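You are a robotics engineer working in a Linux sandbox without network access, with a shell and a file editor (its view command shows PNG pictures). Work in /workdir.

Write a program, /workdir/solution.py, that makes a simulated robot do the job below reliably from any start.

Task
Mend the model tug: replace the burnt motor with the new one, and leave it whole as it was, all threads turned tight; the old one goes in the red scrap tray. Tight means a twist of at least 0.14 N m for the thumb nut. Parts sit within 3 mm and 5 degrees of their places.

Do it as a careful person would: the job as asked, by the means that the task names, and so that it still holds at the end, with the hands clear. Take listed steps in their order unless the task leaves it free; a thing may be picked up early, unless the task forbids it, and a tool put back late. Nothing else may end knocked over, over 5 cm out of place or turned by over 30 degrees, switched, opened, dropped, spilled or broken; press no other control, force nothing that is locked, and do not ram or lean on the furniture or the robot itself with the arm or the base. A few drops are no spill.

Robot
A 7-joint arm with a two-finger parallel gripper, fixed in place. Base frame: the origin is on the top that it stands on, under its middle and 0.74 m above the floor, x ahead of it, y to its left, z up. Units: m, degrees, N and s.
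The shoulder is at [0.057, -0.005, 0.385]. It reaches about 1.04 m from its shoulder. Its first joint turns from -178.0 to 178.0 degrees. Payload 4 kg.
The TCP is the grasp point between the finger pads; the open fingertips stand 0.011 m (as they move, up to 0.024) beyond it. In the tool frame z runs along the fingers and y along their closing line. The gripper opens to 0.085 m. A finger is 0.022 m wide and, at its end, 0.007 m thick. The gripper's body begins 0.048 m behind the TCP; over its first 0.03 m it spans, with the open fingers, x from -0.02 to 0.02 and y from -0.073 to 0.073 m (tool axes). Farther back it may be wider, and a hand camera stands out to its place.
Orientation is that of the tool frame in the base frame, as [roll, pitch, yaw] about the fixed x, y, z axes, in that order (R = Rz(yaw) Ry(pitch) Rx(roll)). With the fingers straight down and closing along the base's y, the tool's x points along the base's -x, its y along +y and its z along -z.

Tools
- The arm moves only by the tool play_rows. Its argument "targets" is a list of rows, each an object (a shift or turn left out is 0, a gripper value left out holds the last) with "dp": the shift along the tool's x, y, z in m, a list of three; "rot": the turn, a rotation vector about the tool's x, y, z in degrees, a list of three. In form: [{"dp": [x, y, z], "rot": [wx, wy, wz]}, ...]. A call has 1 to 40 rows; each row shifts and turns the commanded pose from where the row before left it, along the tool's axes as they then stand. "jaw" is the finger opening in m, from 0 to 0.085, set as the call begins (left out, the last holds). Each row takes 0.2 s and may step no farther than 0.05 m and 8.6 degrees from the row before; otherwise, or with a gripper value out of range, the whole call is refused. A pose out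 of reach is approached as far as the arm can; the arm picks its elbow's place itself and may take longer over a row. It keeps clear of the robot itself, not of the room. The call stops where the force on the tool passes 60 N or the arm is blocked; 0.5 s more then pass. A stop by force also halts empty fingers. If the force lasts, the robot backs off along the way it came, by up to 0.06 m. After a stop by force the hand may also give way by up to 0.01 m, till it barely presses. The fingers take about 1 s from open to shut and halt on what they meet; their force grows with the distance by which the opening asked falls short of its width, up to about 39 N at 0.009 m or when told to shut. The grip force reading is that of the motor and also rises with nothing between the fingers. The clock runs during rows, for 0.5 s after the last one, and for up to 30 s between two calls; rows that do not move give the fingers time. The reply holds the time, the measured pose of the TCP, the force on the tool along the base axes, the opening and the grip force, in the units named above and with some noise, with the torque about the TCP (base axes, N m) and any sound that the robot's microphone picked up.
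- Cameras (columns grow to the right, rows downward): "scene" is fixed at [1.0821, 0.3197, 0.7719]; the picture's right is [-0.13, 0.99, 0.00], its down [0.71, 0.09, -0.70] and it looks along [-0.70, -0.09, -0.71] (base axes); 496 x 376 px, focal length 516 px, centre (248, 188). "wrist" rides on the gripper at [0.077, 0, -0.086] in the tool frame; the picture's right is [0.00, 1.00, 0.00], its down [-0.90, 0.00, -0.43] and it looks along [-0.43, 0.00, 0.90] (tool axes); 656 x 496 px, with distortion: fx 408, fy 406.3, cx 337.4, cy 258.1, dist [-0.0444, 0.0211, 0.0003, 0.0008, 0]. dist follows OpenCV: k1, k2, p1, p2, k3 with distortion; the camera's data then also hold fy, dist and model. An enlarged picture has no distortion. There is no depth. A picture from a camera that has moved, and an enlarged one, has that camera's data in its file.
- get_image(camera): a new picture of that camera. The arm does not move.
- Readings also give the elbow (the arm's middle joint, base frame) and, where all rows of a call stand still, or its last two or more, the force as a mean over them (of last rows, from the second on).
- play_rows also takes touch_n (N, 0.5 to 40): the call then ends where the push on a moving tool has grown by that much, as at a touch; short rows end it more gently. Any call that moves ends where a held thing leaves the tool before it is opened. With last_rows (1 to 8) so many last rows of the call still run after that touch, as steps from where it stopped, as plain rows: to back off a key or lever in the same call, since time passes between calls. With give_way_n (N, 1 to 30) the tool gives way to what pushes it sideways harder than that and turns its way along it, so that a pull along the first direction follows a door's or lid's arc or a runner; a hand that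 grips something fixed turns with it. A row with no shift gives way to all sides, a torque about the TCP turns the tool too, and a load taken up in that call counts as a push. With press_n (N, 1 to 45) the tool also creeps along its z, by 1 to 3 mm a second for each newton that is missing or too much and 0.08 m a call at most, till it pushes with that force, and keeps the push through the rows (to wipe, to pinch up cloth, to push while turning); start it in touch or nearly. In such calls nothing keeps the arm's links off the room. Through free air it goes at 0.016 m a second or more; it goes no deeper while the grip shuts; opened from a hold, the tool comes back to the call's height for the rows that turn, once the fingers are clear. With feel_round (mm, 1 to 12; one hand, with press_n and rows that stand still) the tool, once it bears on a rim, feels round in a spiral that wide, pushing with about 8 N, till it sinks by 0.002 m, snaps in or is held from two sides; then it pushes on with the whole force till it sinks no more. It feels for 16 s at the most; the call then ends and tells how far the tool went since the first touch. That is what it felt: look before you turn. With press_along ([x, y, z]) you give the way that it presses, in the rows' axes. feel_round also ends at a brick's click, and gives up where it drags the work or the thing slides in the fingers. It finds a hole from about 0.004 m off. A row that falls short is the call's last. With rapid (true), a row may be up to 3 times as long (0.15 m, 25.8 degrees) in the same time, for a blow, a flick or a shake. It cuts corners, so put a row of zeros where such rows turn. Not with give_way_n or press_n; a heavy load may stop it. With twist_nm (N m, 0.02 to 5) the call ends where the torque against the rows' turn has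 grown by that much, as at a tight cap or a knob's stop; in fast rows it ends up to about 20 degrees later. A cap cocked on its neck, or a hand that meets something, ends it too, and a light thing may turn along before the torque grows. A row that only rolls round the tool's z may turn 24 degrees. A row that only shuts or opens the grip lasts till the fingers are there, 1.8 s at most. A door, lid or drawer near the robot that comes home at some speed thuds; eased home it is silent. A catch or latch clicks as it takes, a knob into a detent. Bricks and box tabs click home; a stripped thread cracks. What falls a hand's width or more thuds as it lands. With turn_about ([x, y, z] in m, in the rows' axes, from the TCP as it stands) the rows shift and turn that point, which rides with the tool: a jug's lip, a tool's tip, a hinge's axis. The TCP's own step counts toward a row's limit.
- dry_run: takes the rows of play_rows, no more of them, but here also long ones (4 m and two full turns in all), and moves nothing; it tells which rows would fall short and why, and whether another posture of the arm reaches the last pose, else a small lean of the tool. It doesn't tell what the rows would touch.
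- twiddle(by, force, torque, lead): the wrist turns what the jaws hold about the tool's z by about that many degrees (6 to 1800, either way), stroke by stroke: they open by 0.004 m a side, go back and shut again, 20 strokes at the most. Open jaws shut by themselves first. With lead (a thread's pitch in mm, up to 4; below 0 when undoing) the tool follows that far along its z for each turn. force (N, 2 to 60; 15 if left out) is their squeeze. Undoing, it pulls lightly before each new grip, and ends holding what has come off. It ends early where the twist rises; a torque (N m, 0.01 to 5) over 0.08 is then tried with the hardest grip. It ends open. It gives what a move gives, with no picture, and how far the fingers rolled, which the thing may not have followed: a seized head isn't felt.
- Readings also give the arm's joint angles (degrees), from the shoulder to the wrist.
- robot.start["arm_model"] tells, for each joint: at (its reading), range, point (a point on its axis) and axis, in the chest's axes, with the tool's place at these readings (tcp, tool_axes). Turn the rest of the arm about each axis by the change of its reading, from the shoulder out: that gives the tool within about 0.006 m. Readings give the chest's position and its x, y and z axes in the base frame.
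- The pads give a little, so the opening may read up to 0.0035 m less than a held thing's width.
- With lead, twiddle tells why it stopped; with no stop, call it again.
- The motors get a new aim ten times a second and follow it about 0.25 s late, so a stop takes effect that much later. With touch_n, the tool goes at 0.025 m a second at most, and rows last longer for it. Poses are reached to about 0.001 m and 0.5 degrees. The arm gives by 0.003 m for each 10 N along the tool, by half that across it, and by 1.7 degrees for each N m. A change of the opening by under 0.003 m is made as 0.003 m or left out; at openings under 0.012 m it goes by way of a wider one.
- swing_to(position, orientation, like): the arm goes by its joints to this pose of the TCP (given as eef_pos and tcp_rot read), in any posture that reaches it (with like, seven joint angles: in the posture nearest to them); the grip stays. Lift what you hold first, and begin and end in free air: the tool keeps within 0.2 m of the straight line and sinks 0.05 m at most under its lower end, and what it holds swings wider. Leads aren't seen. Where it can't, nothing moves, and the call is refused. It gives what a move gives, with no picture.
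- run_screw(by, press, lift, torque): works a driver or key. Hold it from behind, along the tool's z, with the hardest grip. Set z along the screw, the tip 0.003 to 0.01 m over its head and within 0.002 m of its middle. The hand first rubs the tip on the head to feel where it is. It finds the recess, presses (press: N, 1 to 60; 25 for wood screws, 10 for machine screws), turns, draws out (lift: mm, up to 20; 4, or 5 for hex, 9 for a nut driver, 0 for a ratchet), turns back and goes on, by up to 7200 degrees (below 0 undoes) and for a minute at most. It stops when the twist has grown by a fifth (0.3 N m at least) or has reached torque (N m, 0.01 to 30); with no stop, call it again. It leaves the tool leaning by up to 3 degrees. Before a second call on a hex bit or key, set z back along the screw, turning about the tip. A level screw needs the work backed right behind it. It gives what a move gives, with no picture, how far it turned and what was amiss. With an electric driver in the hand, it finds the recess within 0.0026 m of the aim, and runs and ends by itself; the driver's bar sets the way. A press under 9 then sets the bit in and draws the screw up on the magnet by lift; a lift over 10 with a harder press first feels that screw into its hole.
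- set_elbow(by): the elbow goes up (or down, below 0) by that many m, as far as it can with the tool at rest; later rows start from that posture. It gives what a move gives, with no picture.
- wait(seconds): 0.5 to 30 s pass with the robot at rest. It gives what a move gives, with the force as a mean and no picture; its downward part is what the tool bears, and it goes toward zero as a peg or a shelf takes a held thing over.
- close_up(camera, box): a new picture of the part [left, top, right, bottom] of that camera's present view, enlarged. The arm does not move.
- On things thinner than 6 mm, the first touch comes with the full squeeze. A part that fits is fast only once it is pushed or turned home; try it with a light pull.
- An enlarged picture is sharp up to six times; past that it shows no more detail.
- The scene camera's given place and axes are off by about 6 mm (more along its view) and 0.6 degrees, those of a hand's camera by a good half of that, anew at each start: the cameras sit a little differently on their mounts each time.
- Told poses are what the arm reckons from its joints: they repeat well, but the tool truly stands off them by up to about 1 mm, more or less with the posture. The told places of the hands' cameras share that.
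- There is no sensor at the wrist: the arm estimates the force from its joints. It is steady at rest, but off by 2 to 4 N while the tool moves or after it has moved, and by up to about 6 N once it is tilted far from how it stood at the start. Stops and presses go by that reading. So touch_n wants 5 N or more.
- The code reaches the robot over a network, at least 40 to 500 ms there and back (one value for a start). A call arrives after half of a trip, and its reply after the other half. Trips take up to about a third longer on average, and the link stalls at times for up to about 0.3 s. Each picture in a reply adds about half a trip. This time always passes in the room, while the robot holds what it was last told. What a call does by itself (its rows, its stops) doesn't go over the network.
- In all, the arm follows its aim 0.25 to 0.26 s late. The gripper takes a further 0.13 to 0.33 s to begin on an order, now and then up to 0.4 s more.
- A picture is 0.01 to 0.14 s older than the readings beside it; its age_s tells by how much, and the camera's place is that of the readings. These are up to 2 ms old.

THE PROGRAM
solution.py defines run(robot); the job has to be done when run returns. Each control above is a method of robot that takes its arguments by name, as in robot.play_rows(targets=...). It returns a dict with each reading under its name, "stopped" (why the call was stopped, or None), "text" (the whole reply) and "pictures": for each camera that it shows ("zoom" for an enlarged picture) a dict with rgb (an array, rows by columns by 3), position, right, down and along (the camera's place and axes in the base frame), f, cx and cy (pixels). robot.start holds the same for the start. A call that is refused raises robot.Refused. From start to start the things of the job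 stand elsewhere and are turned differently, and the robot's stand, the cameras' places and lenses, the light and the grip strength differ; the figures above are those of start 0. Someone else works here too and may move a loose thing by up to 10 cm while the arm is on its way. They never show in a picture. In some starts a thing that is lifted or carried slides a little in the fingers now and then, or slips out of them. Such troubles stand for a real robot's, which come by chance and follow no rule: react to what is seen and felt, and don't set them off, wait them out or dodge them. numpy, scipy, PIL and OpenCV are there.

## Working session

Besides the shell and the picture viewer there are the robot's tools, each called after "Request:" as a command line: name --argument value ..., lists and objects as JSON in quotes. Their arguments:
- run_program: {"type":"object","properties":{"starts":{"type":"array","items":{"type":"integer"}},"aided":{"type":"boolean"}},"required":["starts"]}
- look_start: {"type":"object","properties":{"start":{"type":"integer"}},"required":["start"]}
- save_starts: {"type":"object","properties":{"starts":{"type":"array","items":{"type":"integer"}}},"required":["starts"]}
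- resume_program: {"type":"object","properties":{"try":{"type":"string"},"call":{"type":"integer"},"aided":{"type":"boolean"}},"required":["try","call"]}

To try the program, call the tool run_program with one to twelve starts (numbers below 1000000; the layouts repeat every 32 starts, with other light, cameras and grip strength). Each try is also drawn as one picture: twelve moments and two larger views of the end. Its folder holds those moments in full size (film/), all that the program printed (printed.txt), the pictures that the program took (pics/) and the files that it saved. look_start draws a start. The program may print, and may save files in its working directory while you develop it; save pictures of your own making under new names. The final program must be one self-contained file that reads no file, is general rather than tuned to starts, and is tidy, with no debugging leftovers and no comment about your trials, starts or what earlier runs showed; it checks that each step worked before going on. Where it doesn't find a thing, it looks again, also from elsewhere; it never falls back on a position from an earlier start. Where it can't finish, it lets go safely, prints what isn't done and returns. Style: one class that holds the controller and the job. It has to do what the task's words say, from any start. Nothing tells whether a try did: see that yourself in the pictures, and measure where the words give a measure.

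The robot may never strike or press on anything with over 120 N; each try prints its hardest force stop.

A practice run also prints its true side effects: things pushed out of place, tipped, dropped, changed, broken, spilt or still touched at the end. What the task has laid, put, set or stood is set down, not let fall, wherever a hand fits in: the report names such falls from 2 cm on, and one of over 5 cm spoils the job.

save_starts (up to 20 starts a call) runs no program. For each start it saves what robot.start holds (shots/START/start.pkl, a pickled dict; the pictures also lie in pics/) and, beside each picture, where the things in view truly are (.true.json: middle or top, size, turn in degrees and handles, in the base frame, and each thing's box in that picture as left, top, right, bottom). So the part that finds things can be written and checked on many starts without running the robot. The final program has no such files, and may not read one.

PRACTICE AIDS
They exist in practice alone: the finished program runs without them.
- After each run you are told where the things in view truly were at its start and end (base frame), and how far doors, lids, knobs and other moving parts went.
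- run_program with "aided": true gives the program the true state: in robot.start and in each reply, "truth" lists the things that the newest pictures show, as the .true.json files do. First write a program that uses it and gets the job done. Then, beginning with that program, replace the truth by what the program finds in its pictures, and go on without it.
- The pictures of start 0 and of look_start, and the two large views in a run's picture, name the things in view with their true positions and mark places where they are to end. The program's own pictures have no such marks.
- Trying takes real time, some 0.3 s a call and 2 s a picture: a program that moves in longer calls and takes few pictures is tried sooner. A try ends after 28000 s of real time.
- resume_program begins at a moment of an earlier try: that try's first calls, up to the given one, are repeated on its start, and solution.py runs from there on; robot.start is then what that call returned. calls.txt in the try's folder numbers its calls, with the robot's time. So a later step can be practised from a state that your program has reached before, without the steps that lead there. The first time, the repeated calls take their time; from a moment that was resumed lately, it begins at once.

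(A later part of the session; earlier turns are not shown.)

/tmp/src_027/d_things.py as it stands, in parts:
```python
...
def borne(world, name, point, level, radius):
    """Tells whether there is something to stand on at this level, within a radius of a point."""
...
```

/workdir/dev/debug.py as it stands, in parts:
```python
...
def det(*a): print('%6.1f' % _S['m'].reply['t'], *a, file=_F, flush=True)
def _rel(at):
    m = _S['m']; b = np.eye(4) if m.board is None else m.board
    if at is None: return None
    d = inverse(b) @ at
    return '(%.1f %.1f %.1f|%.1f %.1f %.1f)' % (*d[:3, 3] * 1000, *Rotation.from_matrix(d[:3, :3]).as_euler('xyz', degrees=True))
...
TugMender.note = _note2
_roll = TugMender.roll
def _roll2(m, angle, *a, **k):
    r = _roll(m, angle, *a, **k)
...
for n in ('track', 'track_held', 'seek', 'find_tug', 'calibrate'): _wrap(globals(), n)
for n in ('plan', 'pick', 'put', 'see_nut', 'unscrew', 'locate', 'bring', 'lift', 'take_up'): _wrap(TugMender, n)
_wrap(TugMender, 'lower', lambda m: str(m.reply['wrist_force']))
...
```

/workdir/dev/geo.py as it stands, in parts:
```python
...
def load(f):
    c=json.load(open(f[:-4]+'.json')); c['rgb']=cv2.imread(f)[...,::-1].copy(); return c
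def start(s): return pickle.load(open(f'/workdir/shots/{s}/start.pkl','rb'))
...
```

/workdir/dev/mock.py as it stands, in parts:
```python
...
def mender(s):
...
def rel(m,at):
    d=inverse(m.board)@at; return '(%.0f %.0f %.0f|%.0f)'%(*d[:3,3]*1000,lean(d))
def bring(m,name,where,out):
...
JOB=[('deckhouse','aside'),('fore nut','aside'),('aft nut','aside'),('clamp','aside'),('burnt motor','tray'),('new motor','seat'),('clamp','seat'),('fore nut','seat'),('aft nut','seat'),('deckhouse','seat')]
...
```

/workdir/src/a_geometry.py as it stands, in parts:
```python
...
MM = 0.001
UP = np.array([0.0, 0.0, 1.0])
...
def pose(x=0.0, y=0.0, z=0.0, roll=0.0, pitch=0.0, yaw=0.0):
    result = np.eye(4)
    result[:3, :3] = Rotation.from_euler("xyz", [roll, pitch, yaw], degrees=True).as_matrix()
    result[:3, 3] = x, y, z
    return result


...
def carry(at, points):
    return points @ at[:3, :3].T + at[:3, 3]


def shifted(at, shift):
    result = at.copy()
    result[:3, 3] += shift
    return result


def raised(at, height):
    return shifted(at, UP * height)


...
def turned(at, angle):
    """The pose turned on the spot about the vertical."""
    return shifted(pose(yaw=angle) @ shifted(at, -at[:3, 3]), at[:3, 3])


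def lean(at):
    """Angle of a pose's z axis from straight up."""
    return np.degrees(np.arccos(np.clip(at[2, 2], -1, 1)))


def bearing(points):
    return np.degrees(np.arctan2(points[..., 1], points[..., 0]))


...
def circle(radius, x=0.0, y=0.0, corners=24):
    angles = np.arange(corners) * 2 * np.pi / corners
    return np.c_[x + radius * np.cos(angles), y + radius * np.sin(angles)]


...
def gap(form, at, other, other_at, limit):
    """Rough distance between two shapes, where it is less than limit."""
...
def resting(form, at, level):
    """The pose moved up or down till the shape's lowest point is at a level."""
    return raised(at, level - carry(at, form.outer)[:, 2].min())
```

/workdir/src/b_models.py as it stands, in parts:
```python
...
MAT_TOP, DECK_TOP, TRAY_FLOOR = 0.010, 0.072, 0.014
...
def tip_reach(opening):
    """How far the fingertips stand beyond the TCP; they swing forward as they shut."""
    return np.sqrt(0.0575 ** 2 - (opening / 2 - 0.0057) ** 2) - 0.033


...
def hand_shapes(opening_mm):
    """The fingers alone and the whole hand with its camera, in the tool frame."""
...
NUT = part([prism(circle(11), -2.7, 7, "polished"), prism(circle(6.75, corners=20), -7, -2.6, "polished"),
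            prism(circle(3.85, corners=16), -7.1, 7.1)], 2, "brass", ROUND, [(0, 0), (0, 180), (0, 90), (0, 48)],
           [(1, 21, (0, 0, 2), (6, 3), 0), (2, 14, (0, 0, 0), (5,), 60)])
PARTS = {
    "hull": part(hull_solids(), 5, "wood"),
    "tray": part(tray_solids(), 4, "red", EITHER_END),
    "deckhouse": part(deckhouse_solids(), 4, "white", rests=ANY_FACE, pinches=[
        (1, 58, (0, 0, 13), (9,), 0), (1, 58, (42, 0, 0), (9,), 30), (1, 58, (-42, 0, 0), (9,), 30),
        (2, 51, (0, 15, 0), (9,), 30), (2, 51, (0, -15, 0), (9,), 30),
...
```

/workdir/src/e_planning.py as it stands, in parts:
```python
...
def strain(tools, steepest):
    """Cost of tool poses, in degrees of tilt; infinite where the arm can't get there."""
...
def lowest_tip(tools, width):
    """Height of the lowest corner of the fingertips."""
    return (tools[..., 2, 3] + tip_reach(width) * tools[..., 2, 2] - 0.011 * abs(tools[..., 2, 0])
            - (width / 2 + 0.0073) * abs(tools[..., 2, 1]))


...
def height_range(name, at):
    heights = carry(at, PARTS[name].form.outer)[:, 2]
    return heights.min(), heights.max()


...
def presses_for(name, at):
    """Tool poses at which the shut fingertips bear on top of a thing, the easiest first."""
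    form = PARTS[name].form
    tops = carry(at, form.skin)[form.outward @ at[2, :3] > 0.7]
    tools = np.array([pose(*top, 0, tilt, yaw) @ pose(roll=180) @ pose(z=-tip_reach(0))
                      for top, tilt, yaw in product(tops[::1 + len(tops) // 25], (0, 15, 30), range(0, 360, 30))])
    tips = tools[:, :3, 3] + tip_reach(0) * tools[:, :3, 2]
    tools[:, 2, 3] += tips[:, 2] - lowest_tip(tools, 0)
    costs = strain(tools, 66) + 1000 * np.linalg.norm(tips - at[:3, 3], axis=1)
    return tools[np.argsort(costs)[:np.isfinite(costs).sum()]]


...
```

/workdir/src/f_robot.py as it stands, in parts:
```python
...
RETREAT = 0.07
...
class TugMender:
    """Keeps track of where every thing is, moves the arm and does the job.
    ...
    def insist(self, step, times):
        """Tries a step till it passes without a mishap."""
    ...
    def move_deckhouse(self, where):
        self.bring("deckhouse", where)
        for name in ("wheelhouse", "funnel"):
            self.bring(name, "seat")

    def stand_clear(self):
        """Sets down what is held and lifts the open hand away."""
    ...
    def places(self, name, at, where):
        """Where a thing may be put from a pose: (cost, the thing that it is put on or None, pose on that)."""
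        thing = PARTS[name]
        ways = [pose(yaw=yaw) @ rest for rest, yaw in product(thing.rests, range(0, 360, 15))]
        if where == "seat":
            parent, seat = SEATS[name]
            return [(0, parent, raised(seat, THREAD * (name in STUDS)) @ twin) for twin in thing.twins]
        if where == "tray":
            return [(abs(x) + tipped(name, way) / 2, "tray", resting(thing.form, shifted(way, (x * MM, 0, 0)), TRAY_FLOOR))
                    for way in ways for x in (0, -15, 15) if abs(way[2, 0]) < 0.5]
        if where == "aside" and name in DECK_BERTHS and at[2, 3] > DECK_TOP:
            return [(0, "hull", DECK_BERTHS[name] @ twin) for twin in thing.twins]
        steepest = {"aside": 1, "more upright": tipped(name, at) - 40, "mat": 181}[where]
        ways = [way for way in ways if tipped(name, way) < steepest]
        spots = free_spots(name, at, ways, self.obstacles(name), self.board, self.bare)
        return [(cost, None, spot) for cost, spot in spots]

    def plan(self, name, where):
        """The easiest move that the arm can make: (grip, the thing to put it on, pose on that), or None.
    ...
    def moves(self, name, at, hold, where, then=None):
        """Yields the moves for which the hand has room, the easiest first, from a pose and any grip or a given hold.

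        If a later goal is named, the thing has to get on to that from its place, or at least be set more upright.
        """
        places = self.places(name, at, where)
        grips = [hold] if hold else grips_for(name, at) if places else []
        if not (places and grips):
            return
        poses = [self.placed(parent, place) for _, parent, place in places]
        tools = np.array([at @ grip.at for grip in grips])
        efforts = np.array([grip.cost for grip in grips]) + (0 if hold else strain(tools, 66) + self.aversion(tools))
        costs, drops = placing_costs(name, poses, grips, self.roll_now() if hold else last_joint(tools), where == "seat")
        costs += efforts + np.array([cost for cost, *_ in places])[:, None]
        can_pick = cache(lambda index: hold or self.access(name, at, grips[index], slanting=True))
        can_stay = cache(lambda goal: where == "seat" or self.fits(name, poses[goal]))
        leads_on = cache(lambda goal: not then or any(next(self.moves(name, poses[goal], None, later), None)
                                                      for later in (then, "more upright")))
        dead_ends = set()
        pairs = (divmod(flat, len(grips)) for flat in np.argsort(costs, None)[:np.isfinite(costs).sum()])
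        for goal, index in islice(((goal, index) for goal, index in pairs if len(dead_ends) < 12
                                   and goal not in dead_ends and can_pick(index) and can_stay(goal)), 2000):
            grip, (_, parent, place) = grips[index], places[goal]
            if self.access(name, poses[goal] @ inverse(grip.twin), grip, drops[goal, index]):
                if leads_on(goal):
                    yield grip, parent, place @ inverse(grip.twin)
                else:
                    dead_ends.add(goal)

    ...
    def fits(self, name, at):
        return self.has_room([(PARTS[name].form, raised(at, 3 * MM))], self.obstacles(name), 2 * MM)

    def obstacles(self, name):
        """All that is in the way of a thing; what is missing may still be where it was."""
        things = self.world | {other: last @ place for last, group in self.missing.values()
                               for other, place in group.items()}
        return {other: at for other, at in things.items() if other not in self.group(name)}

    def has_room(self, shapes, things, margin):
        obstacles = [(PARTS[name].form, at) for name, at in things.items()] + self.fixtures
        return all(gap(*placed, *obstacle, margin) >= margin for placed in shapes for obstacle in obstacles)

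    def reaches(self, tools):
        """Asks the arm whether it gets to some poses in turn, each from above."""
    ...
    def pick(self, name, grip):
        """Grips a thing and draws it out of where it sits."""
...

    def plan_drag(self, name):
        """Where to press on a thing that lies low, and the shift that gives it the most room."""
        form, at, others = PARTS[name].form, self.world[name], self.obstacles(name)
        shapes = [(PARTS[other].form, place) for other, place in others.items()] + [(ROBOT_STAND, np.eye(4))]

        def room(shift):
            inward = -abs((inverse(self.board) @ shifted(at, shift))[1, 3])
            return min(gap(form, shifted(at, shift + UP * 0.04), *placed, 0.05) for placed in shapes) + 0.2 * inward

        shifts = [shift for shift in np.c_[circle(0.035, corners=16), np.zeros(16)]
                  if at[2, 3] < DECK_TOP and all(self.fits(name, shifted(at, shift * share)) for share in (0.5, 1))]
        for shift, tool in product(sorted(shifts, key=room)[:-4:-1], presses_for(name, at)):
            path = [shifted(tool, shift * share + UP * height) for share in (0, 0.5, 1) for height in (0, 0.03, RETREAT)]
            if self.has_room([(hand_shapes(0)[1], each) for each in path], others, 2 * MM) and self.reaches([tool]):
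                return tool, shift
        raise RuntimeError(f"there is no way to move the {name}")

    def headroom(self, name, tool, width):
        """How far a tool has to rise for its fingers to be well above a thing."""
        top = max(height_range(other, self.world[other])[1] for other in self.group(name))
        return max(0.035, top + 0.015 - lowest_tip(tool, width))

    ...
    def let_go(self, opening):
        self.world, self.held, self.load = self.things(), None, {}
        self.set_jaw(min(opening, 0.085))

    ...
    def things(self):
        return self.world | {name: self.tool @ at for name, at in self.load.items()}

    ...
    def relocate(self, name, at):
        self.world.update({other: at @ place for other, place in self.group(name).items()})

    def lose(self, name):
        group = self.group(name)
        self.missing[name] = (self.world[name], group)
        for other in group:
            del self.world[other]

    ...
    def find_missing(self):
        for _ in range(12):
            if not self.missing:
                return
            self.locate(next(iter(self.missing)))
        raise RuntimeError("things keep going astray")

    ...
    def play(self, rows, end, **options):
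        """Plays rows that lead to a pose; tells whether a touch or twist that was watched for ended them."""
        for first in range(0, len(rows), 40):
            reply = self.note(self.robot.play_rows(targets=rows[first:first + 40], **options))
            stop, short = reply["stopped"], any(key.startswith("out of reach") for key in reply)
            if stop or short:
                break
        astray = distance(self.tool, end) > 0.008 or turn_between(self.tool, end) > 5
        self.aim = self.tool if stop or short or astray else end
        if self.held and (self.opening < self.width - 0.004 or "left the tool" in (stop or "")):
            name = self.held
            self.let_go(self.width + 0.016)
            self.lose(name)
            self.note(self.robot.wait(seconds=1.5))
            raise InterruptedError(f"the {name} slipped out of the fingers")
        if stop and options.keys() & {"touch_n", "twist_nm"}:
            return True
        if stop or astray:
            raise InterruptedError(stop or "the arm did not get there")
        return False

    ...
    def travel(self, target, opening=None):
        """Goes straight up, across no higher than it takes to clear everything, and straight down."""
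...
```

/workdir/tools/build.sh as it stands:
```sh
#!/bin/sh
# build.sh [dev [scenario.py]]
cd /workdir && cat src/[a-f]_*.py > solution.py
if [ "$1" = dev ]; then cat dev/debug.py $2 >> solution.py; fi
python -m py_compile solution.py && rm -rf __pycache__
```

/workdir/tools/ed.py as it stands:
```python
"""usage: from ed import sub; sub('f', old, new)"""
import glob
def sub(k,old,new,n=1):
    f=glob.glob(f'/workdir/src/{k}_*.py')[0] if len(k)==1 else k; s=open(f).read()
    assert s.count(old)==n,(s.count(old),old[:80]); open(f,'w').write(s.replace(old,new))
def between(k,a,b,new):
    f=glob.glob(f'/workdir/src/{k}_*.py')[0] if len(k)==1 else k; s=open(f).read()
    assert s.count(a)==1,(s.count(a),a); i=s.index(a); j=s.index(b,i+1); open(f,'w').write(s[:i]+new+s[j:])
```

```bash
cd /workdir && cat > dev/t_drops.py <<'E'
"""t_drops.py name seed count : plan the recovery from random lying poses"""
import sys; A=sys.argv[1:]; sys.argv=sys.argv[:1]
exec(open('/workdir/dev/mock.py').read())
name,seed,count=A[0],int(A[1]),int(A[2]); rng=np.random.default_rng(seed); ok=0; T=[]
for k in range(count):
    s=int(rng.integers(32)); m=mender(s); out=[]
    upto={'fore nut':7,'clamp':6,'new motor':5,'burnt motor':4,'deckhouse':0,'funnel':1,'wheelhouse':1}[name]
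    for n,w in JOB[:upto]: bring(m,n,w,out)
    out=[]; th=PARTS[name]
    while True:
        rest=th.rests[rng.integers(min(len(th.rests),2 if name=='clamp' else 9))]; x,y=rng.uniform(-.17,.17),rng.normal(0,.075)
        level=MAT_TOP if abs(y)>0.04 or name in('clamp','deckhouse') else DECK_TOP
        at=resting(th.form,m.board@pose(x,y,yaw=rng.uniform(0,360))@rest,level)
        if -.19<y<.14 and m.has_room([(th.form,raised(at,0.6*MM))],m.obstacles(name),0.0002) and borne(m.obstacles(name),name,at[:3,3],level,0.002): break
    m.relocate(name,at); t=time.time()
    r=bring(m,name,'tray' if name=='burnt motor' else 'seat',out); ok+=r; T.append(time.time()-t)
    if not r or len(out)>int(A[3]) or T[-1]>25: print(s,rel(m,at),'yaw %.0f'%bearing((inverse(m.board)@at)[:3,1]),' | '.join(out),flush=True)
print(name,ok,'of',count,'time',np.percentile(T,[50,90,100]))
E
export OMP_NUM_THREADS=1 OPENBLAS_NUM_THREADS=1; timeout 560 python dev/t_drops.py "fore nut" 0 40 3 > /tmp/a.txt 2>&1 & timeout 560 python dev/t_drops.py clamp 0 24 1; wait; cat /tmp/a.txt
```

```text
26 (148 -47 14|180) yaw -89 clamp>(50 110 14|180) w44 c34 t16/16 j8/-6 | clamp>(50 110 60|90) w44 c13 t32/58 j-6/-47 | clamp>(50 110 14|0) w44 c5 t32/58 j-17/-46 | clamp>hull w44 c30 t0/0 j-24/6
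27 (-160 102 14|180) yaw 151 clamp>(-200 -60 60|90) w44 c13 t32/58 j-140/-73 | clamp>(-220 -90 14|0) w44 c5 t32/58 j37/100 | clamp>hull w44 c0 t0/0 j46/9
16 (148 112 14|180) yaw 116 clamp>(70 110 14|180) w44 c0 t0/0 j29/-11 | clamp>(70 110 60|90) w44 c13 t32/58 j-9/-24 | clamp>(70 110 14|0) w44 c5 t32/58 j-8/-24 | clamp>hull w44 c0 t0/0 j-11/18
8 (-150 -97 14|180) yaw -36 clamp>(-160 -100 60|90) w44 c13 t32/58 j-113/-96 | clamp>(-180 -110 14|0) w44 c5 t39/51 j-156/-12 | clamp>hull w44 c0 t0/0 j-20/16
28 (101 -89 14|180) yaw -71 drag>(133 -75 14|180) t0 0s | drag>(165 -89 14|180) t0 0s | clamp>(-160 -100 60|90) w44 c13 t32/58 j42/-28 | clamp>(-180 -110 14|0) w44 c5 t39/51 j-79/-18 | clamp>hull w44 c0 t0/0 j-30/9
14 (-46 -165 14|180) yaw 136 clamp>(-50 -160 60|90) w44 c14 t51/39 j-72/3 | clamp>(-90 -150 14|0) w44 c5 t32/58 j1/43 | clamp>hull w44 c0 t0/0 j19/12
30 (-25 137 14|180) yaw -92 drag>(-60 137 14|180) t0 4s | drag>(-25 137 14|180) t0 4s | drag>(-60 137 14|180) t0 4s | drag>(-95 137 14|180) t0 4s | drag>(-60 137 14|180) t0 4s | drag>(-25 137 14|180) t0 4s | LOOP
27 (-156 47 14|0) yaw -49 clamp>(-180 110 14|0) w44 c39 t39/39 j-93/-3 | clamp>hull w44 c0 t0/0 j-5/9
16 (-53 87 14|180) yaw -102 drag>(-53 122 14|180) t0 0s | clamp>(40 110 60|90) w44 c38 t32/58 j-7/-26 | clamp>(40 110 14|0) w44 c5 t32/58 j-8/-25 | clamp>hull w44 c30 t0/0 j-12/19
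2 (-30 99 14|180) yaw 136 clamp>(-200 100 60|90) w44 c13 t32/58 j-154/-68 | clamp>(-200 -110 14|0) w44 c5 t39/51 j-145/-31 | clamp>hull w44 c0 t0/0 j-55/0
22 (-155 24 14|180) yaw 60 clamp>(-150 -110 60|90) w44 c38 t64/26 j-92/-96 | clamp>(-190 -160 14|0) w44 c5 t32/58 j38/95 | clamp>hull w44 c0 t0/0 j38/5
27 (-167 -60 14|180) yaw -62 clamp>(-180 -80 60|90) w44 c14 t45/45 j89/77 | clamp>(-200 -100 14|0) w44 c5 t64/26 j-36/-65 | clamp>hull w44 c0 t0/0 j-44/9
8 (-122 -15 14|180) yaw 167 STUCK 0s
26 (-140 -98 14|180) yaw 116 clamp>(-150 -100 60|90) w44 c14 t51/39 j97/77 | clamp>(-180 -130 14|0) w44 c5 t64/26 j-34/-83 | clamp>hull w44 c0 t0/0 j-57/5
8 (-145 -65 14|180) yaw -137 drag>(-177 -78 14|180) t0 0s | clamp>(-180 -80 60|90) w44 c14 t45/45 j-7/-95 | clamp>(-210 -100 14|0) w44 c5 t64/26 j-29/-70 | clamp>hull w44 c0 t0/0 j-48/16
21 (72 75 14|0) yaw -87 drag>(72 110 14|0) t0 0s | clamp>hull w44 c5 t0/0 j-4/6
10 (-138 -52 14|180) yaw -19 clamp>(-160 -90 60|90) w44 c14 t45/45 j-54/-99 | clamp>(-180 -120 14|0) w44 c5 t64/26 j-32/-56 | clamp>hull w44 c0 t0/0 j-38/12
25 (157 -72 14|180) yaw 83 clamp>(180 -110 14|180) w44 c0 t0/0 j9/3 | clamp>(150 -100 60|90) w44 c14 t39/51 j4/-79 | clamp>(-190 -110 14|0) w44 c5 t32/58 j64/90 | clamp>hull w44 c0 t0/0 j37/12
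clamp 22 of 24 time [ 0.47  1.   24.34]
17 (-159 -93 17|180) yaw 153 fore >(-160 -100 21|90) w21 c20 t64/26 j89/2 | fore >(-160 -100 20|48) w21 c0 t16/26 j4/2 2s | fore >(-160 -100 17|0) w21 c5 t8/40 j4/-8 2s | fore >hull w21 c0 t0/0 j3/-5
10 (98 -91 17|180) yaw 46 fore >(140 -100 17|180) w21 c7 t0/0 j-11/-12 2s | fore >(140 -100 21|90) w21 c23 t51/39 j114/-69 2s | fore >(140 -100 20|48) w21 c0 t16/26 j-95/-74 | fore >hull w21 c3 t32/16 j-102/-71
14 (78 -57 21|90) yaw 78 drag>(110 -70 21|90) t0 1s | fore >(-50 -110 21|90) w14 c60 t8/7 j99/39 2s | fore >(-50 -110 17|0) w21 c12 t51/39 j-31/45 | fore >hull w21 c0 t0/0 j-3/-5
31 (-36 -33 82|48) yaw -68 STUCK 2s
30 (-106 44 17|180) yaw 160 fore >(-110 110 21|90) w21 c23 t45/45 j-95/-1 | fore >(-110 110 20|48) w21 c0 t8/34 j-2/-1 | fore >(-110 110 17|0) w21 c5 t8/40 j-2/-1 | fore >hull w21 c0 t0/0 j-2/-5
21 (35 55 21|90) yaw 116 STUCK 2s
fore nut 38 of 40 time [0.79 3.82 4.9 ]
```

```bash
cd /workdir && PYTHONPATH=tools python - <<'E'
from ed import *
between('f','    def plan_drag(self','    def headroom(self','''    def plan_drag(self, name):
        """Where to press on a thing, and the shift along its level that gives it the most room."""
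        form, at, others = PARTS[name].form, self.world[name], self.obstacles(name)
        shapes = [(PARTS[other].form, place) for other, place in others.items()] + self.fixtures
        level = height_range(name, at)[0] - MM

        def room(shift):
            sideways = abs((inverse(self.board) @ shifted(at, shift))[1, 3])
            return min(gap(form, shifted(at, shift + UP * rise), *placed, 0.05) - rise + 0.05
                       for placed in shapes for rise in (0.02, 0.05)) - 0.2 * sideways

        shifts = [shift for shift in np.c_[circle(0.035, corners=16), np.zeros(16)]
                  if borne(others, name, at[:3, 3] + shift, level, MM)
                  and all(self.fits(name, shifted(at, shift * share)) for share in (0.5, 1))]
        for shift, tool in product(sorted(shifts, key=room)[:-4:-1], presses_for(name, at)):
            path = [shifted(tool, shift * share + UP * rise) for share in (0, 0.5, 1) for rise in (0, 0.03, RETREAT)]
            if self.has_room([(hand_shapes(0)[1], each) for each in path], others, 2 * MM) and self.reaches([tool]):
                return tool, shift
        raise RuntimeError(f"there is no way to move the {name}")

''')
sub('f','''            return min(gap(form, shifted(at, shift + UP * rise), *placed, 0.05) - rise + 0.05
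                       for placed in shapes for rise in (0.02, 0.05)) - 0.2 * sideways
''','''            return min(gap(form, shifted(at, shift + UP * 0.05), *placed, 0.05) for placed in shapes) - 0.2 * sideways
''')
sub('e','(0, 15, 30), range(0, 360, 30)','(0, 15, 30, 45), range(0, 360, 30)')
E
cat > /tmp/m2.py <<'E'
m=mender(17); out=[]
for n,w in JOB[:7]: bring(m,n,w,out)
name='fore nut'; at=resting(NUT.form,m.board@pose(-.16,-.1,yaw=100)@pose(pitch=90),MAT_TOP); m.relocate(name,at)
for where in ('aside','mat'):
  for g,p,pl in islice(m.moves(name,at,None,where),4):
    print(where,rel(m,pl),'c%.0f'%g.cost,'t%.0f/%.0f'%(180-lean(at@g.at),180-lean(pl@g.at)),(inverse(g.at))[:3,3]*1000+[0,0,-tip_reach(.021)*1000],'low %.1f %.1f'%(lowest_tip(at@g.at,.021)*1000,lowest_tip(pl@g.at,.021)*1000), strain((at@g.at)[None],66),strain((pl@g.at)[None],66))
E
python dev/mock.py "$(cat /tmp/m2.py)"
```

```text
mat (-160 -100 20|48) c0 t16/26 [ 1.92  0.   -5.45] low 12.2 11.1 [21.95] [29.06]
mat (-160 -100 20|48) c0 t16/26 [ 1.92  0.   -5.45] low 12.2 11.1 [21.95] [26.86]
mat (-160 -100 20|48) c0 t16/26 [ 1.92  0.   -5.45] low 12.2 11.1 [21.95] [31.38]
mat (-160 -100 20|48) c0 t16/26 [ 1.92  0.   -5.45] low 12.2 11.1 [21.95] [30.2]
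```

```bash
cd /workdir && PYTHONPATH=tools python - <<'E'
from ed import *
sub('f','''        ways = [pose(yaw=yaw) @ rest for rest, yaw in product(thing.rests, range(0, 360, 15))]
''','''        ways = [pose(yaw=yaw) @ rest for rest in thing.rests if round(lean(rest)) % 90 == 0 for yaw in range(0, 360, 15)]
''')
E
export OMP_NUM_THREADS=1 OPENBLAS_NUM_THREADS=1; (timeout 560 python dev/t_drops.py "fore nut" 0 80 3; timeout 200 python dev/t_drops.py funnel 0 20 3) > /tmp/a.txt 2>&1 & timeout 560 python dev/t_drops.py clamp 0 60 4;  timeout 300 python dev/t_drops.py "new motor" 0 60 2; wait; cat /tmp/a.txt
```

```text
28 (101 -89 14|180) yaw -71 drag>(133 -75 14|180) t0 0s | drag>(165 -89 14|180) t0 0s | clamp>(-160 -100 60|90) w44 c13 t32/58 j42/-28 | clamp>(-180 -110 14|0) w44 c5 t39/51 j-79/-18 | clamp>hull w44 c0 t0/0 j-30/9
8 (-122 -15 14|180) yaw 167 STUCK 0s
9 (120 -14 14|0) yaw -17 STUCK 0s
26 (-127 31 14|0) yaw -169 STUCK 0s
21 (71 -94 14|180) yaw -130 drag>(103 -107 14|180) t0 0s | clamp>(-190 -130 14|180) w44 c25 t0/0 j-23/3 | clamp>(-190 -130 60|90) w44 c13 t32/58 j2/104 | clamp>(-190 -130 14|0) w44 c5 t39/51 j30/97 | clamp>hull w44 c0 t0/0 j48/6
12 (141 -1 14|0) yaw -171 drag>(141 34 14|0) t15 0s | drag>(141 -1 14|0) t15 1s | drag>(141 34 14|0) t15 0s | drag>(141 -1 14|0) t15 1s | drag>(141 34 14|0) t15 0s | drag>(141 -1 14|0) t15 1s | LOOP
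clamp 56 of 60 time [0.44 1.03 4.74]
17 (-160 102 22|90) yaw -29 new m>(-140 110 22|90) w51 c20 t0/0 j-30/43 2s | new m>(-150 100 20|0) w51 c23 t64/26 j104/20 | new m>hull w24 c0 t0/0 j-60/12
14 (-103 130 22|90) yaw -61 new m>(-140 110 22|90) w51 c20 t0/0 j-66/43 3s | new m>(-150 100 20|0) w51 c23 t64/26 j104/20 | new m>hull w24 c0 t0/0 j-60/12
13 (-53 87 30|90) yaw 78 new m>(-10 110 30|90) w20 c30 t0/0 j80/74 | new m>(0 110 20|180) w24 c5 t58/32 j-39/-1 | new m>hull w24 c0 t0/0 j-1/-168
4 (-82 -107 22|90) yaw 50 new m>(-310 -160 22|90) w20 c35 t0/0 j-6/-10 2s | new m>(-320 -160 20|0) w51 c23 t64/26 j126/72 | new m>hull w24 c0 t0/0 j7/18
17 (-44 86 22|90) yaw -56 new m>(-40 110 22|90) w51 c25 t16/16 j-66/-22 6s | new m>(-40 110 20|0) w51 c25 t51/39 j-38/9 | new m>hull w24 c0 t0/0 j-76/12
0 (-77 -64 20|0) yaw 70 drag>(-102 -88 20|0) t0 1s | new m>(-100 110 20|0) w51 c32 t0/0 j-83/-92 | new m>hull w24 c0 t0/0 j-1/12
23 (163 -96 22|90) yaw -155 new m>(160 -100 22|90) w51 c20 t0/0 j43/-87 3s | new m>(110 120 20|0) w51 c29 t32/58 j-72/-3 | new m>hull w24 c0 t0/0 j88/12
12 (72 75 22|90) yaw -87 drag>(72 110 22|90) t0 6s | drag>(39 124 22|90) t0 6s | drag>(74 124 22|90) t0 6s | drag>(39 124 22|90) t0 6s | drag>(4 124 22|90) t0 6s | drag>(-31 124 22|90) t0 6s | LOOP
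8 (53 64 22|90) yaw 113 drag>(53 99 22|90) t0 1s | drag>(66 131 22|90) t0 7s | drag>(101 131 22|90) t0 6s | drag>(66 131 22|90) t0 6s | drag>(101 131 22|90) t0 6s | drag>(66 131 22|90) t0 6s | LOOP
12 (63 -72 22|90) yaw 53 drag>(87 -97 22|90) t0 1s | new m>(160 -110 22|90) w51 c32 t16/16 j86/90 3s | new m>(160 -110 20|0) w51 c23 t58/32 j106/68 | new m>hull w24 c0 t0/0 j-7/18
31 (-47 -83 30|90) yaw 70 drag>(-79 -96 30|90) t0 1s | new m>(-120 -110 30|90) w24 c9 t8/8 j6/1 | new m>(-130 -110 20|0) w24 c14 t32/58 j1/76 | new m>hull w24 c0 t0/0 j32/12
11 (50 -80 22|90) yaw 117 drag>(85 -80 22|90) t0 0s | new m>(-160 -120 22|90) w51 c25 t0/0 j-50/-46 2s | new m>(-160 -120 20|180) w51 c21 t39/51 j-83/-53 | new m>hull w24 c0 t0/0 j-1/5
26 (29 111 30|90) yaw -178 new m>(30 110 30|90) w24 c0 t0/0 j84/7 | new m>(30 110 20|0) w24 c5 t32/58 j5/-18 | new m>hull w24 c0 t0/0 j-8/5
1 (110 -111 22|90) yaw 31 new m>(160 -100 22|90) w20 c30 t0/0 j-34/7 | new m>(110 120 20|0) w51 c29 t32/58 j-69/6 | new m>hull w24 c0 t0/0 j92/18
26 (74 -101 30|90) yaw -63 new m>(70 110 30|90) w24 c0 t0/0 j42/8 | new m>(70 110 20|180) w24 c5 t32/58 j6/-15 | new m>hull w24 c0 t0/0 j-7/5
30 (45 83 30|90) yaw -80 new m>(40 110 30|90) w20 c35 t0/0 j-78/-77 | new m>(40 110 20|180) w24 c5 t32/58 j10/-2 | new m>hull w24 c0 t0/0 j-1/12
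31 (67 -67 22|90) yaw 80 drag>(91 -92 22|90) t0 1s | new m>(-130 -120 22|90) w51 c20 t0/0 j-81/-87 2s | new m>(-130 -130 20|0) w51 c28 t64/26 j129/37 | new m>hull w24 c0 t0/0 j-41/12
21 (117 58 22|90) yaw -137 new m>(110 120 22|90) w51 c20 t8/8 j40/-6 4s | new m>(110 120 20|180) w51 c23 t64/26 j-13/-29 | new m>hull w24 c0 t0/0 j53/6
22 (47 105 22|90) yaw -69 drag>(22 130 22|90) t0 6s | drag>(-13 130 22|90) t0 6s | drag>(-48 130 22|90) t0 6s | drag>(-83 130 22|90) t0 6s | drag>(-115 116 22|90) t0 6s | drag>(-150 116 22|90) t0 6s | LOOP
1 (42 -82 22|90) yaw -147 drag>(77 -82 22|90) t0 0s | new m>(150 -100 22|90) w20 c30 t0/0 j-34/-8 | new m>(160 -110 20|180) w51 c31 t39/51 j100/-76 | new m>hull w24 c0 t0/0 j-7/18
28 (22 -88 22|90) yaw -116 drag>(57 -88 22|90) t0 0s | new m>(-150 -110 22|90) w51 c25 t8/8 j86/16 | new m>(-160 -110 20|180) w51 c23 t64/26 j43/-0 | new m>hull w24 c0 t0/0 j89/9
new motor 57 of 60 time [ 0.92  4.59 35.16]
14 (78 -57 21|90) yaw 78 drag>(110 -70 21|90) t0 1s | fore >(-50 -110 21|90) w14 c60 t8/7 j99/39 | fore >(-50 -110 17|0) w21 c12 t51/39 j-31/45 | fore >hull w21 c0 t0/0 j-3/-5
31 (-36 -33 82|48) yaw -68 drag>(-1 -33 82|48) t45 2s | drag>(34 -33 82|48) t45 2s | drag>(-1 -33 82|48) t45 2s | drag>(34 -33 82|48) t45 2s | drag>(-1 -33 82|48) t45 2s | drag>(34 -33 82|48) t45 2s | LOOP
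21 (35 55 21|90) yaw 116 STUCK 2s
3 (-75 -35 79|180) yaw 41 STUCK 6s
23 (67 -69 21|90) yaw 153 drag>(91 -94 21|90) t0 1s | fore >(140 -100 21|90) w21 c0 t0/0 j-98/-102 3s | fore >(90 110 17|0) w21 c13 t32/58 j64/-2 | fore >hull w21 c0 t0/0 j-1/-5
28 (50 -80 21|90) yaw 117 drag>(85 -80 21|90) t0 1s | fore >(80 110 21|90) w21 c9 t15/0 j-133/-18 | fore >(-10 110 17|0) w21 c12 t58/32 j-33/-2 | fore >hull w21 c0 t0/0 j-3/-8
10 (-83 -28 82|48) yaw 96 STUCK 3s
18 (-36 -61 20|48) yaw -0 STUCK 2s
14 (77 -57 17|180) yaw -143 drag>(112 -57 17|180) t15 2s | fore >(90 110 17|180) w21 c7 t0/0 j-53/-46 | fore >(90 110 21|90) w21 c20 t64/26 j-2/-25 | fore >(-50 -110 17|0) w21 c14 t39/51 j-47/-42 | fore >hull w21 c0 t0/0 j-3/-5
30 (-11 -82 20|48) yaw -25 drag>(24 -82 20|48) t0 2s | drag>(59 -82 20|48) t0 2s | fore >(140 -100 17|0) w21 c9 t16/32 j-86/4 | fore >hull w21 c0 t0/0 j3/-5
12 (88 -60 21|90) yaw 59 drag>(101 -92 21|90) t0 1s | fore >(140 -100 21|90) w21 c0 t0/0 j172/98 3s | fore >(90 110 17|0) w21 c13 t32/58 j-68/-23 | fore >hull w21 c0 t0/0 j3/-0
26 (-109 -75 21|90) yaw 121 drag>(-134 -100 21|90) t0 6s | drag>(-169 -100 21|90) t0 6s | drag>(-194 -75 21|90) t0 6s | fore >(-190 -170 21|90) w21 c0 t0/0 j-124/-36 5s | fore >hull w21 c11 t64/26 j-97/-9
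31 (25 -84 21|90) yaw 31 drag>(60 -84 21|90) t0 1s | drag>(95 -84 21|90) t0 1s | fore >(160 -80 21|90) w21 c5 t0/0 j139/91 2s | fore >(90 110 17|0) w21 c13 t32/58 j-74/-31 | fore >hull w21 c0 t0/0 j-1/-5
3 (67 -67 21|90) yaw 80 drag>(91 -92 21|90) t0 1s | fore >(90 110 21|90) w21 c5 t0/0 j-178/-38 5s | fore >(-90 110 17|0) w21 c14 t45/45 j-56/-7 2s | fore >hull w21 c0 t0/0 j5/2
28 (22 -88 17|180) yaw -116 fore >(-150 -100 17|180) w21 c7 t0/0 j-83/-63 | fore >(-150 -100 21|90) w21 c20 t64/26 j70/-13 | fore >(-150 -100 17|0) w21 c9 t32/58 j149/133 | fore >hull w21 c0 t0/0 j-3/-8
fore nut 75 of 80 time [ 1.45  5.77 23.03]
27 (105 -78 30|180) yaw -166 funne>(100 110 30|180) w27 c0 t0/0 j-31/-18 2s | funne>(-170 100 24|90) w27 c0 t58/32 j-5/18 4s | funne>(-160 -130 30|0) w27 c27 t41/51 j59/-18 2s | funne>deckhouse w27 c0 t0/0 j1/-6
funnel 20 of 20 time [0.83 5.04 8.14]
```

```bash
cd /workdir && PYTHONPATH=tools python - <<'E'
from ed import *
sub('f','len(dead_ends) < 12','len(dead_ends) < 60')
sub('f','''        shifts = [shift for shift in np.c_[circle(0.035, corners=16), np.zeros(16)]
                  if borne(others, name, at[:3, 3] + shift, level, MM)
                  and all(self.fits(name, shifted(at, shift * share)) for share in (0.5, 1))]
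        for shift, tool in product(sorted(shifts, key=room)[:-4:-1], presses_for(name, at)):
            path = [shifted(tool, shift * share + UP * rise) for share in (0, 0.5, 1) for rise in (0, 0.03, RETREAT)]
''','''        shifts = [length * pose(yaw=yaw)[:3, 0] for length, yaw in product((0.035, 0.07), range(0, 360, 20))]
        shifts = [shift for shift in shifts if borne(others, name, at[:3, 3] + shift, level, MM)
                  and all(self.fits(name, shifted(at, shift * share)) for share in (0.25, 0.5, 0.75, 1))]
        for shift, tool in product(sorted(shifts, key=room)[:-7:-1], presses_for(name, at)):
            path = [shifted(tool, shift * k / 4 + UP * rise) for k in range(5) for rise in (0, 0.03, RETREAT)]
''')
sub('b','(0, 0, 2), (6, 3), 0)','(0, 0, 2), (6, 3, 0), 0)')
E
export OMP_NUM_THREADS=1 OPENBLAS_NUM_THREADS=1; (timeout 560 python dev/t_drops.py "fore nut" 0 80 5; timeout 200 python dev/t_drops.py wheelhouse 0 20 3) > /tmp/a.txt 2>&1 & timeout 300 python dev/t_drops.py "new motor" 0 60 4;  timeout 260 python dev/t_drops.py deckhouse 0 30 4; wait; cat /tmp/a.txt
```

```text
new motor 60 of 60 time [0.85 3.97 9.78]
26 (-127 -111 39|90) yaw 111 drag>(-92 -172 39|90) t0 4s | drag>(-162 -172 39|90) t0 4s | drag>(-92 -172 39|90) t0 4s | drag>(-162 -172 39|90) t0 4s | drag>(-92 -172 39|90) t0 4s | drag>(-162 -172 39|90) t0 4s | LOOP
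15 (-24 -180 39|90) yaw 82 drag>(-77 -135 39|90) t0 4s | drag>(-147 -135 39|90) t0 4s | drag>(-180 -123 39|90) t0 4s | drag>(-246 -99 39|90) t0 4s | drag>(-258 -30 39|90) t0 4s | drag>(-264 4 39|90) t15 4s | LOOP
22 (4 -112 39|90) yaw 88 drag>(-14 -142 39|90) t0 4s | drag>(-84 -142 39|90) t0 4s | drag>(-154 -142 39|90) t0 4s | drag>(-187 -130 39|90) t0 4s | drag>(-253 -106 39|90) t0 4s | drag>(-265 -37 39|90) t0 4s | LOOP
23 (163 -96 39|90) yaw -155 drag>(226 -126 39|90) t0 4s | drag>(261 -129 39|90) t0 4s | drag>(295 -120 39|90) t15 4s | drag>(362 -102 39|90) t15 6s | drag>(420 -62 39|90) t30 0s | drag>(460 -4 39|90) t45 0s | LOOP
20 (29 -108 39|90) yaw 66 drag>(5 -173 39|90) t0 4s | drag>(-64 -161 39|90) t0 4s | drag>(-94 -144 39|90) t0 4s | drag>(-163 -132 39|90) t0 4s | drag>(-197 -138 39|90) t0 4s | drag>(-167 -120 39|90) t0 4s | LOOP
28 (-76 -188 39|90) yaw -62 drag>(-7 -176 39|90) t0 4s | drag>(62 -164 39|90) t0 4s | drag>(123 -129 39|90) t0 4s | drag>(192 -116 39|90) t0 4s | drag>(261 -104 39|90) t0 4s | drag>(330 -92 39|90) t30 7s | LOOP
15 (104 -127 39|90) yaw 46 drag>(170 -151 39|90) t0 4s | drag>(197 -129 39|90) t0 4s | drag>(232 -129 39|90) t0 4s | drag>(199 -117 39|90) t0 4s | drag>(232 -129 39|90) t0 4s | drag>(199 -117 39|90) t0 4s | LOOP
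7 (164 -75 39|90) yaw 31 drag>(194 -138 39|90) t0 4s | drag>(228 -129 39|90) t0 4s | drag>(262 -132 39|90) t0 4s | drag>(330 -114 39|90) t0 4s | deckh>(70 -130 73|90) w51 c40 t51/39 j-71/-71 3s | deckh>(70 -130 36|0) w58 c35 t32/58 j-1/31 | LOOP
deckhouse 22 of 30 time [ 0.72 23.49 26.8 ]
31 (-36 -33 82|48) yaw -68 drag>(-1 -36 82|48) t45 2s | drag>(34 -39 82|48) t0 3s | drag>(-1 -36 82|48) t0 3s | drag>(34 -39 82|48) t0 3s | drag>(-1 -36 82|48) t0 3s | drag>(34 -39 82|48) t0 3s | LOOP
21 (35 55 21|90) yaw 116 STUCK 3s
18 (-36 -61 20|48) yaw -0 STUCK 3s
fore nut 77 of 80 time [ 1.29  6.46 16.97]
27 (-156 47 32|180) yaw 131 wheel>(-180 100 32|180) w46 c0 t0/0 j-43/-3 | wheel>(-180 90 32|90) w46 c5 t39/51 j-2/105 | wheel>(-210 -70 28|0) w46 c5 t39/51 j-143/-55 | wheel>deckhouse w44 c0 t0/0 j-3/8
wheelhouse 20 of 20 time [0.39 1.06 1.35]
```

```bash
cd /workdir && PYTHONPATH=tools python - <<'E'
from ed import *
between('f','        def room(shift):','        for shift, tool in product','''        def room(shift):
            return min(gap(form, shifted(at, shift + UP * 0.05), *placed, 0.04) for placed in shapes)

        shifts = [length * pose(yaw=yaw)[:3, 0] for length, yaw in product((0.035, 0.07), range(0, 360, 20))]
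        shifts = [shift for shift in shifts if room(shift) > room(0) and borne(others, name, at[:3, 3] + shift, level, MM)
                  and all(self.fits(name, shifted(at, shift * share)) for share in (0.25, 0.5, 0.75, 1))]
        shifts.sort(key=lambda shift: 0.2 * abs(carry(inverse(self.board), at[:3, 3] + shift)[1]) - room(shift))
''')
sub('f','product(sorted(shifts, key=room)[:-7:-1], presses_for(name, at))','product(shifts[:6], presses_for(name, at))')
sub('f','''        if stop or astray:
            raise''','''        if stop or astray:
            raise''')
sub('dev/debug.py',"'lift', 'take_up')","'lift', 'take_up', 'drag', 'plan_drag')")
sub('dev/debug.py',"_roll = TugMender.roll\n","""_play = TugMender.play
def _play2(m, rows, end, **o):
    j = m.reply['joint angles']
    try: return _play(m, rows, end, **o)
    except InterruptedError as e:
        if 'get there' in str(e): det('ASTRAY', _rel(m.tool), 'wanted', _rel(end), 'rows', len(rows), j, m.reply['joint angles'], m.reply['text'][:300].replace('\\n', ' '))
        raise
TugMender.play = _play2
_roll = TugMender.roll
""")
E
cat > dev/sc_toss.py <<'E'
def scenario(m):
    """lets parts fall at random over the hull, several times, and recovers them"""
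    rng=np.random.default_rng(int(abs(sum(m.robot.start['joint angles']))*10)+int(m.robot.start['pictures']['scene']['rgb'].sum()%1000)+SEED)
    def toss(name,x,y,z):
        mv=m.plan(name,'aside'); m.pick(name,mv[0])
        goal=turned(m.things()[name],rng.uniform(-25,25)); goal[:3,3]=carry(m.board,np.array([x,y,z]))
        m.travel(goal@inverse(m.load[name])); det('DROP',name,_rel(m.things()[name]))
        m.let_go(m.width+0.012); m.lose(name); m.robot.wait(seconds=1.5); m.find_missing()
        print(name,_rel(m.world[name]),end=' '); t=m.reply['t']
        m.bring(name,'aside'); print('ok %.0fs'%(m.reply['t']-t))
    u=rng.uniform; side=lambda:rng.choice([-1,1])
    m.insist(m.survey,4); m.move_deckhouse('aside'); m.bring('fore nut','aside')
    try:
        for k in range(3): toss('fore nut',u(-.1,.1),side()*u(0.01,.06),.135)
    except RuntimeError as e: print('FAIL',e); m.missing.clear()
    if m.held: return m.stand_clear()
    m.bring('aft nut','aside'); m.bring('clamp','aside')
    try:
        for k in range(2): toss('clamp',u(-.1,.1),side()*u(.045,.09),.135)
    except RuntimeError as e: print('FAIL',e)
    m.stand_clear()
SEED=0
E
tools/build.sh dev dev/sc_toss.py
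```

```text
(no output)
```

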